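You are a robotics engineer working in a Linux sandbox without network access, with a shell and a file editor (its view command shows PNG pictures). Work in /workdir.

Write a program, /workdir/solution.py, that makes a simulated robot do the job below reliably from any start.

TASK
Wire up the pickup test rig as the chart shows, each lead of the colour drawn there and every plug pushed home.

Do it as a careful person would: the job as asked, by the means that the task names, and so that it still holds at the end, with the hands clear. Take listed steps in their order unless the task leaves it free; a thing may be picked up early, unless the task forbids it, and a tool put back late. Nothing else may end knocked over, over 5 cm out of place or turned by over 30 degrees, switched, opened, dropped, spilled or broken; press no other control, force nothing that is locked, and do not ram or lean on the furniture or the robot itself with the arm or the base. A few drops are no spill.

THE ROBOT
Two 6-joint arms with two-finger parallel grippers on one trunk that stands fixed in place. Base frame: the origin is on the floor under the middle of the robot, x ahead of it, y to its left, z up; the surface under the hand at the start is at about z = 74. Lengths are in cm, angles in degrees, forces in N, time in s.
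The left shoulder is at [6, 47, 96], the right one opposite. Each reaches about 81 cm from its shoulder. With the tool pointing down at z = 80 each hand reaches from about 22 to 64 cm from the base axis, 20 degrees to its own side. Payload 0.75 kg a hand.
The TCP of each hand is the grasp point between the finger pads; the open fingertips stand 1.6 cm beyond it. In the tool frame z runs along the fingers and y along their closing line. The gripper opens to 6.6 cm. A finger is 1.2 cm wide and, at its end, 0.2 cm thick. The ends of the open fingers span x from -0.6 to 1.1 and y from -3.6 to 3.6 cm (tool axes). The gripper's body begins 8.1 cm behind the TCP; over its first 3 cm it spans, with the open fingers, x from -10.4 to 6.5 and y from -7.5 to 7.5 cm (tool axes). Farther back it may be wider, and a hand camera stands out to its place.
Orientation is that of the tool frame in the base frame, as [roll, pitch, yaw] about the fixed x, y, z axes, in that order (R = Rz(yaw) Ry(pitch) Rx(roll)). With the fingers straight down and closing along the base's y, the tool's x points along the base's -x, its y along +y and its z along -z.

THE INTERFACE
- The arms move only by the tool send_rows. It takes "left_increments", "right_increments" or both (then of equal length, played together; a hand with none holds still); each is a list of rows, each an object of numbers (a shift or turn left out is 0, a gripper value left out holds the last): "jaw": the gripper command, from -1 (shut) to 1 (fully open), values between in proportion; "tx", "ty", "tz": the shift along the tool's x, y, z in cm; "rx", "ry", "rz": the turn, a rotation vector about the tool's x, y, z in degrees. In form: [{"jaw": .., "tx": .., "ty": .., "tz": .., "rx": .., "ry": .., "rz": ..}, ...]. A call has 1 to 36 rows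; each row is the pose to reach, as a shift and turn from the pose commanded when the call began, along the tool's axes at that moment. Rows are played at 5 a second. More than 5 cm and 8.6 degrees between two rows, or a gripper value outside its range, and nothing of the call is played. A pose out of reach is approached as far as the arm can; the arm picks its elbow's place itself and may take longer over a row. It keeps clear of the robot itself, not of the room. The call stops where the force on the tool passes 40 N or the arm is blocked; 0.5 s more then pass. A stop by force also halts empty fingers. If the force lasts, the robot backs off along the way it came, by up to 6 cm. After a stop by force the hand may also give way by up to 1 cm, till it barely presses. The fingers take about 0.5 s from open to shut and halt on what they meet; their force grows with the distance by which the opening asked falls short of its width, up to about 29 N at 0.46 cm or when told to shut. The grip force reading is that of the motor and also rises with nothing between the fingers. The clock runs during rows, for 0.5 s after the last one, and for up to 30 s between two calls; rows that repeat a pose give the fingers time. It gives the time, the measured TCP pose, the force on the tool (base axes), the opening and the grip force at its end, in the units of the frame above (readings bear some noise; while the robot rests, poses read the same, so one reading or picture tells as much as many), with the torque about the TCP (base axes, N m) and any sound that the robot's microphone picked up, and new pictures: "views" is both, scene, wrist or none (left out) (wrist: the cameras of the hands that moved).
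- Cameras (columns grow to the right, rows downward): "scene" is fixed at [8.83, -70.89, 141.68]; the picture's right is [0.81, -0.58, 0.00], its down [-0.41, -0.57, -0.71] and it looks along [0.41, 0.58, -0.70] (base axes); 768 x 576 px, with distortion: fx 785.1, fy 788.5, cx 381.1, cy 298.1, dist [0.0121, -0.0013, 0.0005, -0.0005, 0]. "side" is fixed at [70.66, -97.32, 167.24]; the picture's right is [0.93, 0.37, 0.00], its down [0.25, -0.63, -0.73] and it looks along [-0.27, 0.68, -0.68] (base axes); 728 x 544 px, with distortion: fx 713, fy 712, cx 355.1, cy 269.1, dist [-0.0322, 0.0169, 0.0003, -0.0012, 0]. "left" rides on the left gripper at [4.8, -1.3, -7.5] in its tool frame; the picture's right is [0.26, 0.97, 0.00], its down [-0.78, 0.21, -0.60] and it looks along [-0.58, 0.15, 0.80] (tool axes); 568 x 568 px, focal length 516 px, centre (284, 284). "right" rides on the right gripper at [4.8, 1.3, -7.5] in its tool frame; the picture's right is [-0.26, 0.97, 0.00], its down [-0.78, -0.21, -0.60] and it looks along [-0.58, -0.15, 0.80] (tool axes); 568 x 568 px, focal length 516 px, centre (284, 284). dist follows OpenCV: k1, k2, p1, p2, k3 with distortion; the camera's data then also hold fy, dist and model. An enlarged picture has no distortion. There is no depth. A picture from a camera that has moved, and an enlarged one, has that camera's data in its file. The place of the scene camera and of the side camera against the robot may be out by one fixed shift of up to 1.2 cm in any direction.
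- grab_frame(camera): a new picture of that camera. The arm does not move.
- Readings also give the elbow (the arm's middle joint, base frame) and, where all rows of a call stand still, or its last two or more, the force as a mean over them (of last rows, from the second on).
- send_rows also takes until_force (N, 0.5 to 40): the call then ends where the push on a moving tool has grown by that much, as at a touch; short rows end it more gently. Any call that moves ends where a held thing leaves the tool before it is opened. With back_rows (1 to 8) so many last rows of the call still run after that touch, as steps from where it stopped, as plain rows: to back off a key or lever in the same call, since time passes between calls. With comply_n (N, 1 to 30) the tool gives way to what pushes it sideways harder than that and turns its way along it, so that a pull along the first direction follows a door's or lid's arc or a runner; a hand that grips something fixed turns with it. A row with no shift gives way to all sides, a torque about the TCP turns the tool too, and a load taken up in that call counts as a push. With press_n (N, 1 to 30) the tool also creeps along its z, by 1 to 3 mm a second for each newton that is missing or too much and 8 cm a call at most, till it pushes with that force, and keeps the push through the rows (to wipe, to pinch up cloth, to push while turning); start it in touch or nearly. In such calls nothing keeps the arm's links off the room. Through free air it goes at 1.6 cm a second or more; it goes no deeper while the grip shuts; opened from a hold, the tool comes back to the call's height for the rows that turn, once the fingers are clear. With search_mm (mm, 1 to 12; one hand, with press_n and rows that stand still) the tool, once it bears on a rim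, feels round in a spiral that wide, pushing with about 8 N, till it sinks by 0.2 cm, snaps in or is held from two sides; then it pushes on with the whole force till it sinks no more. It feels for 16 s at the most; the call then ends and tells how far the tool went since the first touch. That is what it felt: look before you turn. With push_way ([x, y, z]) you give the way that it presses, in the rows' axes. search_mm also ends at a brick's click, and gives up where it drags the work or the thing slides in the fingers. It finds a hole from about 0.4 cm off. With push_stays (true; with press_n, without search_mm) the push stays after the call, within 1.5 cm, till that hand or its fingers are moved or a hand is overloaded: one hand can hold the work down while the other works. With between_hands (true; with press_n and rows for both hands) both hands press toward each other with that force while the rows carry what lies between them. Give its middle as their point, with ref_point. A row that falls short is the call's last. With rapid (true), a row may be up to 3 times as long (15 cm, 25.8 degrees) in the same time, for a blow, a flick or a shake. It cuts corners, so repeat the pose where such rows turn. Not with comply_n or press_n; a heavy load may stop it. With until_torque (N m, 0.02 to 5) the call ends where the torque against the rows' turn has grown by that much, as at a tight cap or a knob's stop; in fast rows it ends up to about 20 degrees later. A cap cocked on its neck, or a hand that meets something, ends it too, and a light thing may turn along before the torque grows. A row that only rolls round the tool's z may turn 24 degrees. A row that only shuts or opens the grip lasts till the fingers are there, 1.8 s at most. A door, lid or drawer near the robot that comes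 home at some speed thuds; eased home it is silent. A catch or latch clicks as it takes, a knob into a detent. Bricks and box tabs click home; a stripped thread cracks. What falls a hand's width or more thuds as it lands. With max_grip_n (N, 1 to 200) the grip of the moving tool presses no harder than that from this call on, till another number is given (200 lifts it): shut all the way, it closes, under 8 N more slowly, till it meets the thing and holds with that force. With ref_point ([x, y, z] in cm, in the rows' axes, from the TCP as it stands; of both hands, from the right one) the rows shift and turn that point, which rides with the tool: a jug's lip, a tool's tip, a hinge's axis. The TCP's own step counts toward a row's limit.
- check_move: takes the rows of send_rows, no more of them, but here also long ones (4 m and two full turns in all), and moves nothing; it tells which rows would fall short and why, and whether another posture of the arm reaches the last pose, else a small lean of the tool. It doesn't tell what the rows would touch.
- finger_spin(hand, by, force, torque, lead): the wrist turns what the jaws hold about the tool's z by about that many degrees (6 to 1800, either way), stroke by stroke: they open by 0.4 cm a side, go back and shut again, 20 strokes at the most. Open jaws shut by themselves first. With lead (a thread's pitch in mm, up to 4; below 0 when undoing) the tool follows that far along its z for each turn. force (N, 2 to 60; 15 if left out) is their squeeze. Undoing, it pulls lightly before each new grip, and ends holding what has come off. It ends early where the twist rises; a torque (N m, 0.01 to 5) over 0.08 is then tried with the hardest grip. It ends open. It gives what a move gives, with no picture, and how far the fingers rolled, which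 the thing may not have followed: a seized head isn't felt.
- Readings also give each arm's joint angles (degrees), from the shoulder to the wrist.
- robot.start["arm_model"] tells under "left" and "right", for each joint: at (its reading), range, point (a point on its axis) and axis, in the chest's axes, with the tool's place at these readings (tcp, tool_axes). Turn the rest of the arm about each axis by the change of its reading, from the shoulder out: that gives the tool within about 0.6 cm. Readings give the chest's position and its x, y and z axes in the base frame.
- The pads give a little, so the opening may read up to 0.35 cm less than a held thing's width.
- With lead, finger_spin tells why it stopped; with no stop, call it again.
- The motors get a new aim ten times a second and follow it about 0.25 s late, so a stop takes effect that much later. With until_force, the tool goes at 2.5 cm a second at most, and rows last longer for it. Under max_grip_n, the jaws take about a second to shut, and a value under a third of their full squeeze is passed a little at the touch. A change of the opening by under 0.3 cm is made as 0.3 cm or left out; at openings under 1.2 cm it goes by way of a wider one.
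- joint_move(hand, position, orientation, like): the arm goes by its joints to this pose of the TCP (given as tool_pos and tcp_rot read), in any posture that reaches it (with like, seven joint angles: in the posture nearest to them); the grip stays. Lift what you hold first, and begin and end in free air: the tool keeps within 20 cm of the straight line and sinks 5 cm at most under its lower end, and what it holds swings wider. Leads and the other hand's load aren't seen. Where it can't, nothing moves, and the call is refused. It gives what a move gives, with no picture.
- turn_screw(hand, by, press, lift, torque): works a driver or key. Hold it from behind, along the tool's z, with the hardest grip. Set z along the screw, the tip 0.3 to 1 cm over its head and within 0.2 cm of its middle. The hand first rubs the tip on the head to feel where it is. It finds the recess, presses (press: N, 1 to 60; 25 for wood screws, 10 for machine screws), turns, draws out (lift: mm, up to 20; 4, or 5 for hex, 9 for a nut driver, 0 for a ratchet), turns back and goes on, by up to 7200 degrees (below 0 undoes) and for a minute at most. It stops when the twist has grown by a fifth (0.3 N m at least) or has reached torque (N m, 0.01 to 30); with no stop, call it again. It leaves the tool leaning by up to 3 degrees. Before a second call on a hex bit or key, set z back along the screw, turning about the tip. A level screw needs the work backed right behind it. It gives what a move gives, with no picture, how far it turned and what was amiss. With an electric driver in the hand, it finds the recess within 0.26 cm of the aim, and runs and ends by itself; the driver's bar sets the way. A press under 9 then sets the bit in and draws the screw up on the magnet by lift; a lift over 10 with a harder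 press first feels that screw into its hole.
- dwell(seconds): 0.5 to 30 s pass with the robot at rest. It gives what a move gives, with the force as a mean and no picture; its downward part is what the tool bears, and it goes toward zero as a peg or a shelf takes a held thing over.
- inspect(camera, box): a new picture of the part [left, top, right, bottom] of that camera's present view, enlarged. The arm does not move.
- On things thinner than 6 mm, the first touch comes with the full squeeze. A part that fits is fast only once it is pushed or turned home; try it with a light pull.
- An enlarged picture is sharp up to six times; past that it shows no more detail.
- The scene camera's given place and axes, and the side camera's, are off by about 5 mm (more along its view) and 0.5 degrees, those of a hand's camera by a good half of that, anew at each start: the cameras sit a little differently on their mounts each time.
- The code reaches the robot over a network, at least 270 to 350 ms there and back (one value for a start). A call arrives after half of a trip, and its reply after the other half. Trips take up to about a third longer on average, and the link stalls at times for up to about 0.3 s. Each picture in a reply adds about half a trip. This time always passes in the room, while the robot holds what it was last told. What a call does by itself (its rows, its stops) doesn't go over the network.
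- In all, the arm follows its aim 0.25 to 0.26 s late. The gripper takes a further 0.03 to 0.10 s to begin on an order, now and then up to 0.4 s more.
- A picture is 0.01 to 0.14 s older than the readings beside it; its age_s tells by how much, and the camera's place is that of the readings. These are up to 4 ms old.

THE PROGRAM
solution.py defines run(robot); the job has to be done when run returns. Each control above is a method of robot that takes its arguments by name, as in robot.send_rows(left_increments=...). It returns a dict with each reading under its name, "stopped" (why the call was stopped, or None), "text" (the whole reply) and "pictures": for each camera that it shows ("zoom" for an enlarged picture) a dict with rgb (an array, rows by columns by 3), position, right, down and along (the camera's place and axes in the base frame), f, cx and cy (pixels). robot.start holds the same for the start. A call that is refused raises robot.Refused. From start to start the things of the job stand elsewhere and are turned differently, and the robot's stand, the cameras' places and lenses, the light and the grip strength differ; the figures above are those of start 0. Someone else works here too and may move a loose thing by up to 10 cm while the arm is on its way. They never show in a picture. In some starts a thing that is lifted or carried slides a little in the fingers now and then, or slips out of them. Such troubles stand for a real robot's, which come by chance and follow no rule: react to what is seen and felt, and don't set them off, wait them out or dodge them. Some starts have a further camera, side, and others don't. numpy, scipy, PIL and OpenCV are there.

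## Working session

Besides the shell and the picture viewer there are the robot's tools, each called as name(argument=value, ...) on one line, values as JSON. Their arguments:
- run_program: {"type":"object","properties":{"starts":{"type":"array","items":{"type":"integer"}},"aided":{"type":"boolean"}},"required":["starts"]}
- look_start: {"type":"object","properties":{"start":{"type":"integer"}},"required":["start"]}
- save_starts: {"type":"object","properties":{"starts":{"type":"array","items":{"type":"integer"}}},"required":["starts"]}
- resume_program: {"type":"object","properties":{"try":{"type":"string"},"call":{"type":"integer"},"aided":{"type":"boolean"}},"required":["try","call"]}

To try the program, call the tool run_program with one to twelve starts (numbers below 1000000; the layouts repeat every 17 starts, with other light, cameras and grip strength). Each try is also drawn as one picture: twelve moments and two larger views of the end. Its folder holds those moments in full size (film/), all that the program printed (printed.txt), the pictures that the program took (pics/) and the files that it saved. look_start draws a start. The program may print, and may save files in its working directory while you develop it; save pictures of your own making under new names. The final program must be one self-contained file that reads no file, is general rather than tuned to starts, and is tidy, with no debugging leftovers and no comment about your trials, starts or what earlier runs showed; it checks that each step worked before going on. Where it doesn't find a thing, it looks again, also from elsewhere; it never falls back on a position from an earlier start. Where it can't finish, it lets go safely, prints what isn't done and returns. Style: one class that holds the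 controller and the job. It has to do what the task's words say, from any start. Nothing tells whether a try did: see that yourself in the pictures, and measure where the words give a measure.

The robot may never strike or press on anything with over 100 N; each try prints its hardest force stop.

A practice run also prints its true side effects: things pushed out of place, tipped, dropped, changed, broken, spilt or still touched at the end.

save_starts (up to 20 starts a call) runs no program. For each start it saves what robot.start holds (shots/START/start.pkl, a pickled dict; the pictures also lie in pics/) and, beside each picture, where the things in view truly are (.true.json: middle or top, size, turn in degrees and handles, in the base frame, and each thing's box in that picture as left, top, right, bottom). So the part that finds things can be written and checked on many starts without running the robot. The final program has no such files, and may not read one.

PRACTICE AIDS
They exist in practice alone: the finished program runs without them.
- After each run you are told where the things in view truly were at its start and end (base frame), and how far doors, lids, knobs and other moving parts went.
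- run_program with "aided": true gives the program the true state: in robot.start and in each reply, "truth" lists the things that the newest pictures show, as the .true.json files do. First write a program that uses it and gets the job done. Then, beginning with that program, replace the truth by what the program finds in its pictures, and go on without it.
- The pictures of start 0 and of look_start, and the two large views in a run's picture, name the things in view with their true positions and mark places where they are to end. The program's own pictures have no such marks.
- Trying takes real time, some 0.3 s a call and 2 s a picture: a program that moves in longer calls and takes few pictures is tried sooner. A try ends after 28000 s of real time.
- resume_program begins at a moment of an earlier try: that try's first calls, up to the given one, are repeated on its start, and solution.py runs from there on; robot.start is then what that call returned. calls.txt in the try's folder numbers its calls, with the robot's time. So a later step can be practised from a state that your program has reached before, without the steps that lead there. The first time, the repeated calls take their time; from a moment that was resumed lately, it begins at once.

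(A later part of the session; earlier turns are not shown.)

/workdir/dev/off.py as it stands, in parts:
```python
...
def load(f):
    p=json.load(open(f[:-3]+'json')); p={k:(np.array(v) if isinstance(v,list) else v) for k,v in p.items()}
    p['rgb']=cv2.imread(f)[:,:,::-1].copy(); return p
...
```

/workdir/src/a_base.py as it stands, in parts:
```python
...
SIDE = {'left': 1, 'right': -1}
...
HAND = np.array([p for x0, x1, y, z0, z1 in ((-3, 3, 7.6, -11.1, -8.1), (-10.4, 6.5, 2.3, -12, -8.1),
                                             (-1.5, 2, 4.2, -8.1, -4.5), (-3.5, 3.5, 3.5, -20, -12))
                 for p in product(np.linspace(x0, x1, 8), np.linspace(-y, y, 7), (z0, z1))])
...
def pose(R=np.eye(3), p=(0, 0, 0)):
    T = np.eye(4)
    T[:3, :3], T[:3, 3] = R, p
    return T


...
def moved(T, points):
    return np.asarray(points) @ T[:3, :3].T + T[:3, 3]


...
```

```bash
cd /workdir; grep -n -i "pull\|unplug" dev/e*.py dev/job_old.py dev/core_old.py | cut -c1-220 | head -20; grep -l -i "pull" runs/*/say.txt | head; python3 - <<'E'
import pickle,glob
for d in sorted(glob.glob('runs/028_start*')):
    try: L=pickle.load(open(d+'/log.pkl','rb'))
    except Exception as e: print(d,e); continue
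    o=L[0][2]; print(d,o['chest position'],o['chest axes'][0],o['left_tool_pos'],o['right_tool_pos'],list(o['pictures']))
L=pickle.load(open('runs/028_start22/log.pkl','rb'))
print(L[30][2]['text'])
E
```

```text
dev/e13.py:8:            s.travel({N:s.route(N,s.place(N,s.q(N),s.at(N)+UP*7,G),[],G)},cm=.7); say('  pulled',s.at(N)-S); s.look(N)
runs/016_start0/say.txt
runs/028_start17 [0.01, -0.01, 96.02] [1.0, 0.0, 0.0] [27.81, 7.85, 104.9] [46.68, -30.56, 99.54] ['scene', 'right', 'left', 'side']
runs/028_start18 [0.0, 0.01, 96.0] [1.0, 0.0, 0.0] [34.0, 9.33, 102.28] [32.96, -12.56, 100.21] ['scene', 'right', 'left', 'side']
runs/028_start19 [Errno 2] No such file or directory: 'runs/028_start19/log.pkl'
runs/028_start20 [0.01, 0.01, 95.99] [1.0, 0.0, 0.0] [38.31, 32.82, 99.44] [35.19, -1.66, 96.87] ['scene', 'right', 'left', 'side']
runs/028_start21 [-0.01, 0.01, 96.0] [1.0, 0.0, 0.0] [31.12, 16.89, 105.95] [27.09, -9.88, 108.26] ['scene', 'right', 'left', 'side']
runs/028_start22 [-0.02, 0.0, 96.02] [1.0, 0.0004, 0.0] [37.27, 18.83, 101.65] [31.09, -16.81, 105.95] ['scene', 'right', 'left', 'side']
runs/028_start23 [-0.01, -0.01, 96.0] [1.0, 0.0004, 0.0] [34.64, 23.38, 106.83] [27.67, -8.14, 108.67] ['scene', 'right', 'left', 'side']
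runs/028_start24 [0.0, -0.01, 96.01] [1.0, 0.0, 0.0] [37.45, 18.44, 99.15] [27.62, -8.38, 107.09] ['scene', 'right', 'left', 'side']
runs/028_start25 [-0.01, -0.0, 96.0] [1.0, 0.0, 0.0] [33.35, 11.55, 101.52] [36.42, -20.33, 100.55] ['scene', 'right', 'left', 'side']
runs/028_start26 [Errno 2] No such file or directory: 'runs/028_start26/log.pkl'
runs/028_start27 [-0.01, 0.0, 95.99] [1.0, 0.0, 0.0] [39.28, 20.84, 100.0] [33.01, -12.33, 99.47] ['scene', 'right', 'left', 'side']
runs/028_start28 [-0.01, -0.01, 95.99] [1.0, 0.0, 0.0] [33.39, 11.39, 102.14] [32.27, -14.25, 100.75] ['scene', 'right', 'left', 'side']
time: 100.0
left_tool_pos: [54.08, 21.34, 76.13]
left_tcp_rot: [-179.2, -39.4, -89.9]
left_contact_force: [8.1, -1.4, -4.1]
left_ft_torque: [-0.01, 0.11, -0.11]
left_gripper_width: 3.01
left_grip_force: 0.1
left_joint angles: [15.2, 49.4, 0.0, 80.9, 52.3, 50.4, 70.5]
left_elbow: [31.69, 40.0, 111.0]
right_tool_pos: [34.54, -58.9, 105.27]
right_tcp_rot: [-175.8, -0.9, -178.2]
right_contact_force: [2.1, -0.8, 0.2]
right_ft_torque: [0.01, 0.03, -0.03]
right_gripper_width: 6.6
right_grip_force: 0.0
right_joint angles: [-19.9, -10.0, 0.0, 102.7, -4.3, 86.6, -21.5]
right_elbow: [6.59, -47.23, 126.6]
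left joints allow a turn about the tool's z of: [240.0, -100.0]
chest position: [-0.02, 0.0, 96.02]
chest axes: [[1.0, 0.0, 0.0], [0.0, 1.0, 0.0], [0.0, 0.0, 1.0]]
```

```bash
cd /workdir; ls runs | cut -c1-3 | uniq | tr '\n' ' '; du -sh runs; df -h /workdir | tail -1; cat dev/e19.py | head -40; cat dev/e18.py | head -30
```

```text
002 003 004 005 006 007 008 009 010 011 012 013 014 015 016 017 018 019 020 021 022 023 024 025 026 027 028 3.2G	runs
/dev/vda        252G  4.7G   77G   6% /
def run(robot):
    s=Job(robot); s.setup()
    for h in SH: s.calibrate(h); s.park(h)
    s.npush=3
    s.work([WIRING[k] for k in (1,2,3,6)])
def run(robot):
    s=Job(robot); s.setup()
    for h in SH: s.calibrate(h); s.survey(h,(0,)); s.park(h)
    s.work()
```

```bash
cd /workdir; cat dev/e13.py; grep -n -B4 -A3 "pulled" runs/016_start0/say.txt | cut -c1-200 | head -60; cat runs/016_start0/printed.txt | tail -5
```

```text
def run(robot):
    s=Job(robot); s.restore('/workdir/runs/013_start0/cord_pM.pkl'); s.held=s.memo['held']; s.dangle=s.memo['dangle']; N,F='left','right'
    aF=70; RF=lean(aF,70)
    s.goto(F,RF,s.at(F,G_CORD)-heading(aF)*9+UP*9,G_CORD,via=[s.at(F,G_CORD)-heading(aF)*9])
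    try:
        for name in ('pM','sM','sN','pN','tO','aI'):
            az=s.approach(N,name,[]); s.carry(N,name,az); s.insert(N,name,'yellow',az); S=s.socket(name)
            s.travel({N:s.route(N,s.place(N,s.q(N),s.at(N)+UP*7,G),[],G)},cm=.7); say('  pulled',s.at(N)-S); s.look(N)
    except Fail as e: say('FAIL',e)
    s.save()
13-  touch [0.15 -0.08 -0.4 ] [-5.9, 4.9, 2.6]
14-   PRESS 188.8 stopped in row 3 (left hand): it sank and bears again, or is held from two sides; the commanded pose is now the measured one ['the left tool went since the first touch: [-0.13, 0.24,
15-  after [0.1 0.08 -1.62] [-1.6, 1.4, 1.9]
16-   TEXT ['stopped in row 8 (left hand): the force on the tool passed its limit at 40 N (the readings are from after the stop); the commanded pose is now the measured one']
17:  pulled [-0.06 0.28 1.37]
18-  approach sM (28.63, -27.64, 2, [64.86, 50.43, 74.42, -65.69, 31.38, 93.24])
19-   TEXT ['stopped in row 3 (left hand): the force on the tool passed its limit at 40 N (the readings are from after the stop); the commanded pose is now the measured one']
20-  settle [1.35, 0.31, 0.34]
```

```bash
cd /workdir; cat runs/016_start0/say.txt | cut -c1-420 | head -40; ls runs/016_start0; python3 - <<'E'
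import pickle
try:
    L=pickle.load(open('runs/016_start0/log.pkl','rb'))
    for n,k,o in L[-14:]: print(n,o.get('time'),o.get('left_tool_pos'),o.get('left_contact_force'),o.get('left_gripper_width'),o.get('stopped'))
except Exception as e: print(e)
E
```

```text
  approach pM (29.01, -74.73, 2, [41.23, 60.06, 54.54, 55.88, 32.15, -70.02])
  settle [0.32, 0.18]
  in hand 1 [0.02 -0.02 0.01] 0.61
  hole [-0.09 -0.04 -0.01] 1.18
  stroke [-0.06 -0.04 0.04]
  touch [0.16 0.03 -0.28] [-9.5, 10.1, 6.9]
   PRESS 166.8 stopped in row 3 (left hand): it sank and bears again, or is held from two sides; the commanded pose is now the measured one ['the left tool went since the first touch: [0.01, 0.04, -0.92]', 'stopped in row 3 (left hand): it sank and bears again, or is held from two sides; the commanded pose is now the measured one']
  after [0.21 -0.1 -1.15] [-3.3, 2.4, 4.1]
  settle [1.57, 0.11]
  in hand 4 [0.02 0. 0.01] 0.60
  hole [-0.07 -0.03 -0. ] 1.20
  stroke [-0.06 0.09 -0.31]
  touch [0.15 -0.08 -0.4 ] [-5.9, 4.9, 2.6]
   PRESS 188.8 stopped in row 3 (left hand): it sank and bears again, or is held from two sides; the commanded pose is now the measured one ['the left tool went since the first touch: [-0.13, 0.24, -1.08]', 'heard: snap', 'stopped in row 3 (left hand): it sank and bears again, or is held from two sides; the commanded pose is now the measured one']
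  after [0.1 0.08 -1.62] [-1.6, 1.4, 1.9]
   TEXT ['stopped in row 8 (left hand): the force on the tool passed its limit at 40 N (the readings are from after the stop); the commanded pose is now the measured one']
  pulled [-0.06 0.28 1.37]
  approach sM (28.63, -27.64, 2, [64.86, 50.43, 74.42, -65.69, 31.38, 93.24])
   TEXT ['stopped in row 3 (left hand): the force on the tool passed its limit at 40 N (the readings are from after the stop); the commanded pose is now the measured one']
  settle [1.35, 0.31, 0.34]
  in hand 8 [-0.75 -0.14 -0.63] 0.0
  hole [-0.03 -0.12 0.02] 1.27
  stroke [-0.2 0.06 -0.63]
  stroke [-0.12 0.08 -0.42]
  stroke [0.04 -0.03 -0.22]
  touch [0.05 -0.07 -0.84] [-2.3, 7.1, 1.9]
   PRESS 229.5 None ['the left tool went since the first touch: [-0.03, 0.1, 0.01]']
  after [0.08 -0.03 -1.18] [17.0, -30.4, -6.3]
  settle [1.07, 0.26]
  in hand 11 [-0.75 -0.14 -0.63] 0.0
  hole [-0.05 -0.11 -0.02] 0.87
  stroke [0.1 -0.14 0.16]
  stroke [-0.15 -0.15 0.04]
  stroke [0.21 -0.13 0.13]
  touch [0.08 -0.23 -0.25] [-5.1, 10.5, 8.0]
   PRESS 262.9 None ['the left tool went since the first touch: [-0.03, 0.09, 0.01]']
  after [0.02 -0.16 -0.17] [17.1, -30.9, -6.4]
  settle [0.5, 0.44, 0.38]
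  in hand 14 [-0.75 -0.14 -0.63] 0.0
  hole [-0.05 -0.12 -0.02] 0.73
calls.txt
film
film.png
log.pkl
pics
printed.txt
say.txt
solution.py
views
send_rows 245.2 [41.32, -6.81, 79.56] [-5.1, 10.5, 8.0] 0.0 None
grab_frame None None None None None
send_rows 262.9 [41.29, -6.64, 79.63] [17.1, -30.9, -6.4] 0.0 None
grab_frame None None None None None
send_rows 265.8 [41.28, -6.02, 80.86] [-3.3, 6.6, 1.7] 0.0 None
send_rows 267.1 [41.18, -6.08, 80.89] [-2.2, 6.1, 1.0] 0.0 None
send_rows 268.4 [41.15, -6.15, 80.89] [-1.6, 4.7, 1.1] 0.0 None
grab_frame None None None None None
send_rows 272.0 [41.13, -6.41, 79.78] [-7.0, 12.5, 10.6] 0.0 None
send_rows 274.9 [41.38, -6.5, 79.78] [-2.9, 5.5, 6.2] 0.0 None
send_rows 276.9 [41.44, -6.69, 79.75] [-15.6, 23.8, 27.9] 0.0 None
grab_frame None None None None None
send_rows 280.2 [41.32, -6.62, 79.81] [0.5, -3.4, -0.5] 0.0 stopped in row 3 (left hand): the force on the tool passed its limit at 40 N (the readings are from after the stop); the commanded pose is now the measured one
grab_frame None None None None None
```

```bash
cd /workdir; grep -h "TEXT\|POSTURE" runs/02[5678]*/say.txt | sed 's/row [0-9]*/row N/; s/[0-9.]* cm/X cm/g' | cut -c1-330 | sort | uniq -c | sort -rn | head -20; grep -h -m2 "out of reach" runs/0*/say.txt | cut -c1-400 | head -4; python3 - <<'E'
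import pickle,numpy as np
R=pickle.load(open('/workdir/dev/rigs.pkl','rb')); print(R)
E
python3 -V
```

```text
    188    TEXT ['heard: snap']
      4    TEXT ['stopped in row N (right hand): the force on the tool passed its limit at 40 N (the readings are from after the stop); the commanded pose is now the measured one']
      2    TEXT ['stopped in row N (left hand): the force on the tool passed its limit at 46 N (the readings are from after the stop); the commanded pose is now the measured one']
      2    TEXT ['heard: thud, thud']
      1    TEXT ['stopped in row N (right hand): the held thing left the tool; the commanded pose is now the measured one']
      1    TEXT ['stopped in row N (right hand): the force on the tool passed its limit at 43 N (the readings are from after the stop); the commanded pose is now the measured one']
      1    TEXT ['stopped in row N (left hand): the force on the tool passed its limit at 52 N (the readings are from after the stop); the commanded pose is now the measured one']
      1    TEXT ['stopped in row N (left hand): the force on the tool passed its limit at 47 N (the readings are from after the stop); the commanded pose is now the measured one']
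      1    TEXT ['stopped in row N (left hand): the force on the tool passed its limit at 45 N (the readings are from after the stop); the commanded pose is now the measured one']
      1    TEXT ['stopped in row N (left hand): the force on the tool passed its limit at 44 N (the readings are from after the stop); the commanded pose is now the measured one']
      1    TEXT ['stopped in row N (left hand): the force on the tool passed its limit at 43 N (the readings are from after the stop); the commanded pose is now the measured one']
      1    TEXT ['stopped in row N (left hand): the force on the tool passed its limit at 40 N (the readings are from after the stop); the commanded pose is now the measured one']
      1    TEXT ['heard: thud']
      1    POSTURE right [64.75 -47.74 151.26 36.41 6.9 -40.49] [63.84 -47.17 151.42 44.91 7.52 -48.78]
      1    POSTURE right [62.4 -1.25 135.18 89.44 7.01 -94.46] [62.41 -1.09 135.58 95.66 7.08 -100.68]
      1    POSTURE left [69.42 10.71 119.88 66.61 2.48 -60.89] [69.63 10.52 119.78 54.83 2.37 -48.99]
      1    POSTURE left [67.09 8.63 123.02 103.09 1.91 -94.41] [67.06 8.58 122.66 85.21 2.11 -76.47]
      1    POSTURE left [61.8 -37.41 146.87 -79.58 -2. 77.32] [62.01 -36.96 146.81 -90.39 -2.03 88.22]
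      1    POSTURE left [44.31 3.12 131.81 45.63 -2.39 -45.57] [44.35 3.39 131.93 39.91 -2.7 -39.52]
      1    POSTURE left [38.19 15.59 113.93 51.32 -1.21 -53.48] [38.31 15.79 113.58 44.71 -1.05 -46.78]
FAIL out of reach right [39.36 22.63 98.2 ]
FAIL plug out of reach
FAIL out of reach right [51.36 -2.13 85.2 ]
{0: array([40.86682651, -6.19386006]), 1: array([41.29507125, -1.07894335]), 2: array([51.39919955, -0.46906501]), 3: array([46.2031259 , 12.98320914]), 4: array([41.61983518,  3.9004923 ]), 5: array([51.53465954, -1.4782336 ]), 6: array([46.04902622,  8.71690169]), 7: array([50.97700204,  8.88265573]), 8: array([41.2590685 , -2.23030748]), 9: array([50.49249705, -1.4213558 ]), 10: array([45.85751981,  3.58133512]), 11: array([50.68668652, -1.52357835]), 12: array([50.95414521,  8.95712619]), 13: array([46.12176252,  4.26016314]), 14: array([40.78224798, -1.31981006]), 15: array([50.82266145,  7.99480707]), 16: array([45.97916442,  2.48487184])}
Python 3.13.15
```

```bash
cd /workdir; for d in runs/028_start*; do echo $d $(head -1 $d/say.txt); done; grep -rl "out of reach" runs/*/calls.txt | head -3; python3 - <<'E'
import pickle,glob
n=0
for f in glob.glob('runs/02[5-8]*/log.pkl'):
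    for name,k,o in pickle.load(open(f,'rb')):
        if 'reach' in o.get('text',''): print(f,[l for l in o['text'].split('\n') if 'reach' in l]); n+=1
print(n)
E
```

```text
runs/028_start17 rig [40.06 -5.22] 14
runs/028_start18 rig [39.19 -0.43] 14
runs/028_start19 rig [52.62 0.25] 14
runs/028_start20 rig [46.52 14.12] 13
runs/028_start21 rig [41.12 2.24] 13
runs/028_start22 rig [52.29 -4.86] 14
runs/028_start23 rig [46.28 8.16] 14
runs/028_start24 rig [51.34 10.98] 14
runs/028_start25 rig [41.71 -4.79] 13
runs/028_start26 rig [52.94 -5.53] 13
runs/028_start27 rig [46.37 4.59] 6
runs/028_start28 rig [49.42 0.2 ] 14
runs/026_start0/log.pkl ["left hand out of reach, approached as far as the arm can: row 2 (row 2: the arm would meet the robot's body; short by 0.3 cm and 0.0 degrees)"]
runs/026_start0/log.pkl ["left hand out of reach, approached as far as the arm can: row 1 (row 1: the arm would meet the robot's body; short by 1.7 cm and 2.0 degrees)"]
runs/026_start0/log.pkl ["left hand out of reach, approached as far as the arm can: row 1 (row 1: the arm would meet the robot's body; short by 1.9 cm and 2.0 degrees)"]
runs/026_start0/log.pkl ["left hand out of reach, approached as far as the arm can: row 1 (row 1: the arm would meet the robot's body; short by 2.8 cm and 3.0 degrees)"]
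runs/026_start0/log.pkl ["left hand out of reach, approached as far as the arm can: row 2 (row 2: the arm would meet the robot's body; short by 0.9 cm and 1.0 degrees)"]
runs/028_start25/log.pkl ["left hand out of reach, approached as far as the arm can: row 2 (row 2: the arm would meet the robot's body; short by 0.4 cm and 0.0 degrees)"]
runs/028_start25/log.pkl ["left hand out of reach, approached as far as the arm can: row 3 (row 3: the arm would meet the robot's body; short by 1.9 cm and 1.0 degrees)"]
runs/028_start25/log.pkl ["left hand out of reach, approached as far as the arm can: row 1 (row 1: the arm would meet the robot's body; short by 1.4 cm and 1.0 degrees)"]
runs/028_start25/log.pkl ["left hand out of reach, approached as far as the arm can: row 1 (row 1: the arm would meet the robot's body; short by 1.8 cm and 1.0 degrees)"]
runs/028_start25/log.pkl ["left hand out of reach, approached as far as the arm can: row 1 (row 1: the arm would meet the robot's body; short by 0.3 cm and 0.0 degrees)"]
runs/028_start25/log.pkl ["left hand out of reach, approached as far as the arm can: row 1 (row 1: the arm would meet the robot's body; short by 1.2 cm and 2.0 degrees)"]
runs/028_start25/log.pkl ["left hand out of reach, approached as far as the arm can: row 1 (row 1: the arm would meet the robot's body; short by 1.2 cm and 1.0 degrees)"]
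runs/028_start25/log.pkl ["left hand out of reach, approached as far as the arm can: row 1 (row 1: the arm would meet the robot's body; short by 0.8 cm and 2.0 degrees)"]
runs/028_start25/log.pkl ["left hand out of reach, approached as far as the arm can: row 1 (row 1: the arm would meet the robot's body; short by 0.9 cm and 1.0 degrees)"]
runs/027_start4/log.pkl ["left hand out of reach, approached as far as the arm can: row 5 (row 5: the arm can't take that pose from this posture; short by 0.3 cm and 5.0 degrees)"]
runs/027_start4/log.pkl ["left hand out of reach, approached as far as the arm can: row 1 (row 1: the arm can't take that pose from this posture; short by 0.7 cm and 1.0 degrees)"]
runs/027_start4/log.pkl ["left hand out of reach, approached as far as the arm can: row 3 (row 3: the arm can't take that pose from this posture; short by 0.8 cm and 6.0 degrees)"]
runs/028_start21/log.pkl ["left hand out of reach, approached as far as the arm can: row 7 (row 7: the arm can't take that pose from this posture; short by 1.1 cm and 3.0 degrees)"]
18
```

```bash
cd /workdir; python3 - <<'E'
import pickle,glob
for f in ('runs/028_start25/log.pkl','runs/028_start21/log.pkl'):
  for i,(name,k,o) in enumerate(pickle.load(open(f,'rb'))):
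    if 'reach' in o.get('text',''): print(i,o['time'],o['left_tool_pos'],o['left_tcp_rot'],o['left_joint angles'],o['left_gripper_width'],o['stopped'],[l[50:] for l in o['text'].split('\n') if 'reach' in l or 'command' in l])
E
grep -n -A12 "== black tO" runs/028_start25/say.txt | cut -c1-200
```

```text
245 601.0 [29.35, 1.29, 80.7] [178.1, 52.7, 145.3] [75.1, 33.8, 0.0, 112.0, 75.4, -33.9, -44.7] 1.07 None ["rm can: row 2 (row 2: the arm would meet the robot's body; short by 0.4 cm and 0.0 degrees)"]
248 606.2 [27.62, 2.61, 80.55] [177.7, 50.6, 144.2] [76.5, 31.6, 0.0, 115.6, 76.9, -33.3, -45.1] 2.17 None ["rm can: row 3 (row 3: the arm would meet the robot's body; short by 1.9 cm and 1.0 degrees)"]
249 607.2 [27.61, 2.63, 80.56] [177.7, 50.6, 144.2] [76.5, 31.5, 0.0, 115.6, 76.9, -33.2, -45.1] 2.17 None ["rm can: row 1 (row 1: the arm would meet the robot's body; short by 1.4 cm and 1.0 degrees)"]
252 613.6 [27.55, 2.64, 80.61] [177.9, 50.5, 144.3] [76.5, 31.4, 0.0, 115.7, 76.7, -33.0, -45.0] 6.61 None ["rm can: row 1 (row 1: the arm would meet the robot's body; short by 1.8 cm and 1.0 degrees)"]
529 1235.7 [29.53, 12.04, 80.21] [178.5, 48.1, 147.2] [68.5, 23.6, 0.0, 133.0, 58.7, -32.1, -28.5] 1.25 None ["rm can: row 1 (row 1: the arm would meet the robot's body; short by 0.3 cm and 0.0 degrees)"]
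530 1236.7 [29.53, 12.04, 80.21] [178.6, 48.0, 147.2] [68.5, 23.6, 0.0, 133.0, 58.8, -32.0, -28.5] 1.25 None ["rm can: row 1 (row 1: the arm would meet the robot's body; short by 1.2 cm and 2.0 degrees)"]
531 1237.7 [29.53, 12.04, 80.21] [178.6, 48.0, 147.2] [68.5, 23.6, 0.0, 133.0, 58.8, -32.0, -28.5] 1.25 None ["rm can: row 1 (row 1: the arm would meet the robot's body; short by 1.2 cm and 1.0 degrees)"]
532 1238.7 [29.53, 12.04, 80.21] [178.6, 48.0, 147.3] [68.5, 23.6, 0.0, 133.0, 58.9, -32.0, -28.6] 1.25 None ["rm can: row 1 (row 1: the arm would meet the robot's body; short by 0.8 cm and 2.0 degrees)"]
533 1239.8 [29.53, 12.04, 80.21] [178.6, 48.0, 147.3] [68.5, 23.6, 0.0, 133.0, 58.9, -32.0, -28.6] 1.25 None ["rm can: row 1 (row 1: the arm would meet the robot's body; short by 0.9 cm and 1.0 degrees)"]
439 1067.2 [29.65, 22.33, 91.38] [-177.5, 45.2, 137.0] [46.0, -13.7, 0.0, 148.4, 79.6, 0.4, -77.5] 6.6 None ["rm can: row 7 (row 7: the arm can't take that pose from this posture; short by 1.1 cm and 3.0 degrees)"]
108:== black tO aI left t 518.5
109-dump before_tO.pkl after call 213
110-  [([29.48, 21.28], -82, 0.72), ([25.52, 20.68], -82, 0.72)]
111-  pick view 88 (0, 0) [([-0.04, -0.06, 0. ], 1.0, 0.69)]
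112-  pick view 89 (0, 0) [([-0.02, 0.02, 0. ], 1.0, 0.69)]
113-225 closed t 547.5 [28.82, 25.68, 75.2] [177.9, -37.5, -81.3] F [0.8, 0.5, -1.9] w 1.1 29.2 q [23.0, 25.4, 0.0, 144.4, 105.0, 33.8, 19.0] None
114-  held [0.28 0. 1.28] 51.37
115-  hanging [90, 91] [([3.48, 4.1, 0.83], [-0.08, 0.03, -1. ], 0.74)]
116-  cord 92 0.91 0.12
117-  approach tO (28.80, -33.23, 2, [74.6, 34.07, 111.01, 77.92, -32.43, -47.96])
118-  cord 93 0.92 0.12
119-  in hand 96 [0.25 0.01 1.25] was [0.28 0. 1.28] tilt 52.40 51.37 -0.12 0.75
120-  hole [0.03 0. 0.05] 1.07 lean [0. -0. -1.]
```

```bash
cd /workdir/src; python3 - <<'E'
exec(open('a_base.py').read())
import pickle,glob
def plat(p,r):
    P=moved(pose(Rotation.from_euler('xyz',r,degrees=True).as_matrix(),p),HAND)
    g=np.maximum(P[:,0]-17,P[:,2]-83.3); return g.min().round(2),HAND[g.argmin()].round(1)
for f in sorted(glob.glob('../runs/02[5-8]*/log.pkl')):
    best=[]
    for i,(name,k,o) in enumerate(pickle.load(open(f,'rb'))):
        if 'left_tool_pos' not in o: continue
        for h in SIDE:
            if h+'_increments' in k:
                g,w=plat(o[h+'_tool_pos'],o[h+'_tcp_rot'])
                if "robot's body" in o['text']: print(f[8:20],i,'LIMIT',g,w,o[h+'_tool_pos'],o[h+'_tcp_rot'])
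                else: best.append((g,i,h,list(w),o[h+'_tool_pos']))
    if best: print(f[8:20],'closest free',min(best))
E
```

```text
026_start0/l 166 LIMIT 0.06 [-3.   7.6 -8.1] [23.75, 17.1, 79.1] [177.4, -42.0, -82.7]
026_start0/l 168 LIMIT 0.03 [-3.   7.6 -8.1] [23.78, 17.06, 79.09] [177.3, -42.2, -82.6]
026_start0/l 169 LIMIT 0.03 [-3.   7.6 -8.1] [23.77, 17.02, 79.09] [177.3, -42.2, -82.6]
026_start0/l 170 LIMIT 0.03 [-3.   7.6 -8.1] [23.77, 17.01, 79.09] [177.3, -42.2, -82.7]
026_start0/l 176 LIMIT 0.62 [-3.   5.1 -8.1] [23.43, 18.34, 79.84] [178.5, -42.3, -82.6]
026_start0/l closest free (np.float64(0.01), 175, 'left', [np.float64(-3.0), np.float64(7.6), np.float64(-8.1)], [23.92, 16.91, 79.16])
026_start3/l closest free (np.float64(3.94), 257, 'right', [np.float64(3.0), np.float64(7.6), np.float64(-8.1)], [31.32, -1.64, 83.91])
026_start7/l closest free (np.float64(7.66), 206, 'right', [np.float64(3.5), np.float64(3.5), np.float64(-20.0)], [41.76, 4.82, 80.57])
027_start0/l closest free (np.float64(2.42), 206, 'left', [np.float64(-3.0), np.float64(7.6), np.float64(-11.1)], [27.7, 17.48, 78.55])
027_start12/ closest free (np.float64(8.19), 216, 'left', [np.float64(6.5), np.float64(-2.3), np.float64(-8.1)], [27.06, 16.89, 91.38])
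027_start15/ closest free (np.float64(8.18), 197, 'left', [np.float64(6.5), np.float64(2.3), np.float64(-8.1)], [26.05, 15.97, 91.4])
027_start2/l closest free (np.float64(8.03), 204, 'left', [np.float64(6.5), np.float64(-2.3), np.float64(-8.1)], [26.9, 6.63, 90.82])
027_start4/l closest free (np.float64(0.32), 206, 'left', [np.float64(6.5), np.float64(-2.3), np.float64(-12.0)], [30.19, 6.92, 78.94])
027_start7/l closest free (np.float64(8.32), 165, 'left', [np.float64(-3.0), np.float64(7.6), np.float64(-11.1)], [37.14, 37.63, 83.2])
028_start17/ closest free (np.float64(2.78), 407, 'right', [np.float64(3.0), np.float64(7.6), np.float64(-11.1)], [29.86, -20.67, 80.29])
028_start18/ closest free (np.float64(3.28), 228, 'left', [np.float64(-3.0), np.float64(7.6), np.float64(-8.1)], [28.92, 26.31, 84.01])
028_start20/ closest free (np.float64(8.62), 121, 'left', [np.float64(6.5), np.float64(1.5), np.float64(-8.1)], [32.61, 23.62, 91.88])
028_start21/ closest free (np.float64(3.46), 209, 'left', [np.float64(-3.0), np.float64(7.6), np.float64(-8.1)], [29.09, 25.18, 82.6])
028_start22/ closest free (np.float64(8.43), 346, 'right', [np.float64(6.5), np.float64(2.3), np.float64(-8.1)], [25.51, -8.11, 91.92])
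028_start23/ closest free (np.float64(3.5), 344, 'right', [np.float64(6.5), np.float64(2.3), np.float64(-12.0)], [31.62, -2.8, 84.29])
028_start24/ closest free (np.float64(7.3), 323, 'right', [np.float64(3.5), np.float64(3.5), np.float64(-20.0)], [41.6, 4.87, 80.87])
028_start25/ 245 LIMIT -0.22 [  6.5  -2.3 -12. ] [29.35, 1.29, 80.7] [178.1, 52.7, 145.3]
028_start25/ 248 LIMIT -0.22 [  6.5  -2.3 -12. ] [27.62, 2.61, 80.55] [177.7, 50.6, 144.2]
028_start25/ 249 LIMIT -0.21 [  6.5  -2.3 -12. ] [27.61, 2.63, 80.56] [177.7, 50.6, 144.2]
028_start25/ 252 LIMIT -0.13 [  6.5  -2.3 -12. ] [27.55, 2.64, 80.61] [177.9, 50.5, 144.3]
028_start25/ 529 LIMIT 0.04 [  6.5  -2.3 -12. ] [29.53, 12.04, 80.21] [178.5, 48.1, 147.2]
028_start25/ 530 LIMIT 0.07 [  6.5  -2.3 -12. ] [29.53, 12.04, 80.21] [178.6, 48.0, 147.2]
028_start25/ 531 LIMIT 0.07 [  6.5  -2.3 -12. ] [29.53, 12.04, 80.21] [178.6, 48.0, 147.2]
028_start25/ 532 LIMIT 0.07 [  6.5  -2.3 -12. ] [29.53, 12.04, 80.21] [178.6, 48.0, 147.3]
028_start25/ 533 LIMIT 0.07 [  6.5  -2.3 -12. ] [29.53, 12.04, 80.21] [178.6, 48.0, 147.3]
028_start25/ closest free (np.float64(-0.66), 273, 'left', [np.float64(6.5), np.float64(-2.3), np.float64(-12.0)], [29.27, 7.39, 81.21])
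028_start27/ closest free (np.float64(2.63), 348, 'right', [np.float64(6.5), np.float64(-0.8), np.float64(-12.0)], [30.8, -6.26, 83.83])
028_start28/ closest free (np.float64(8.1), 378, 'right', [np.float64(6.5), np.float64(2.3), np.float64(-8.1)], [26.04, -9.25, 91.78])
```

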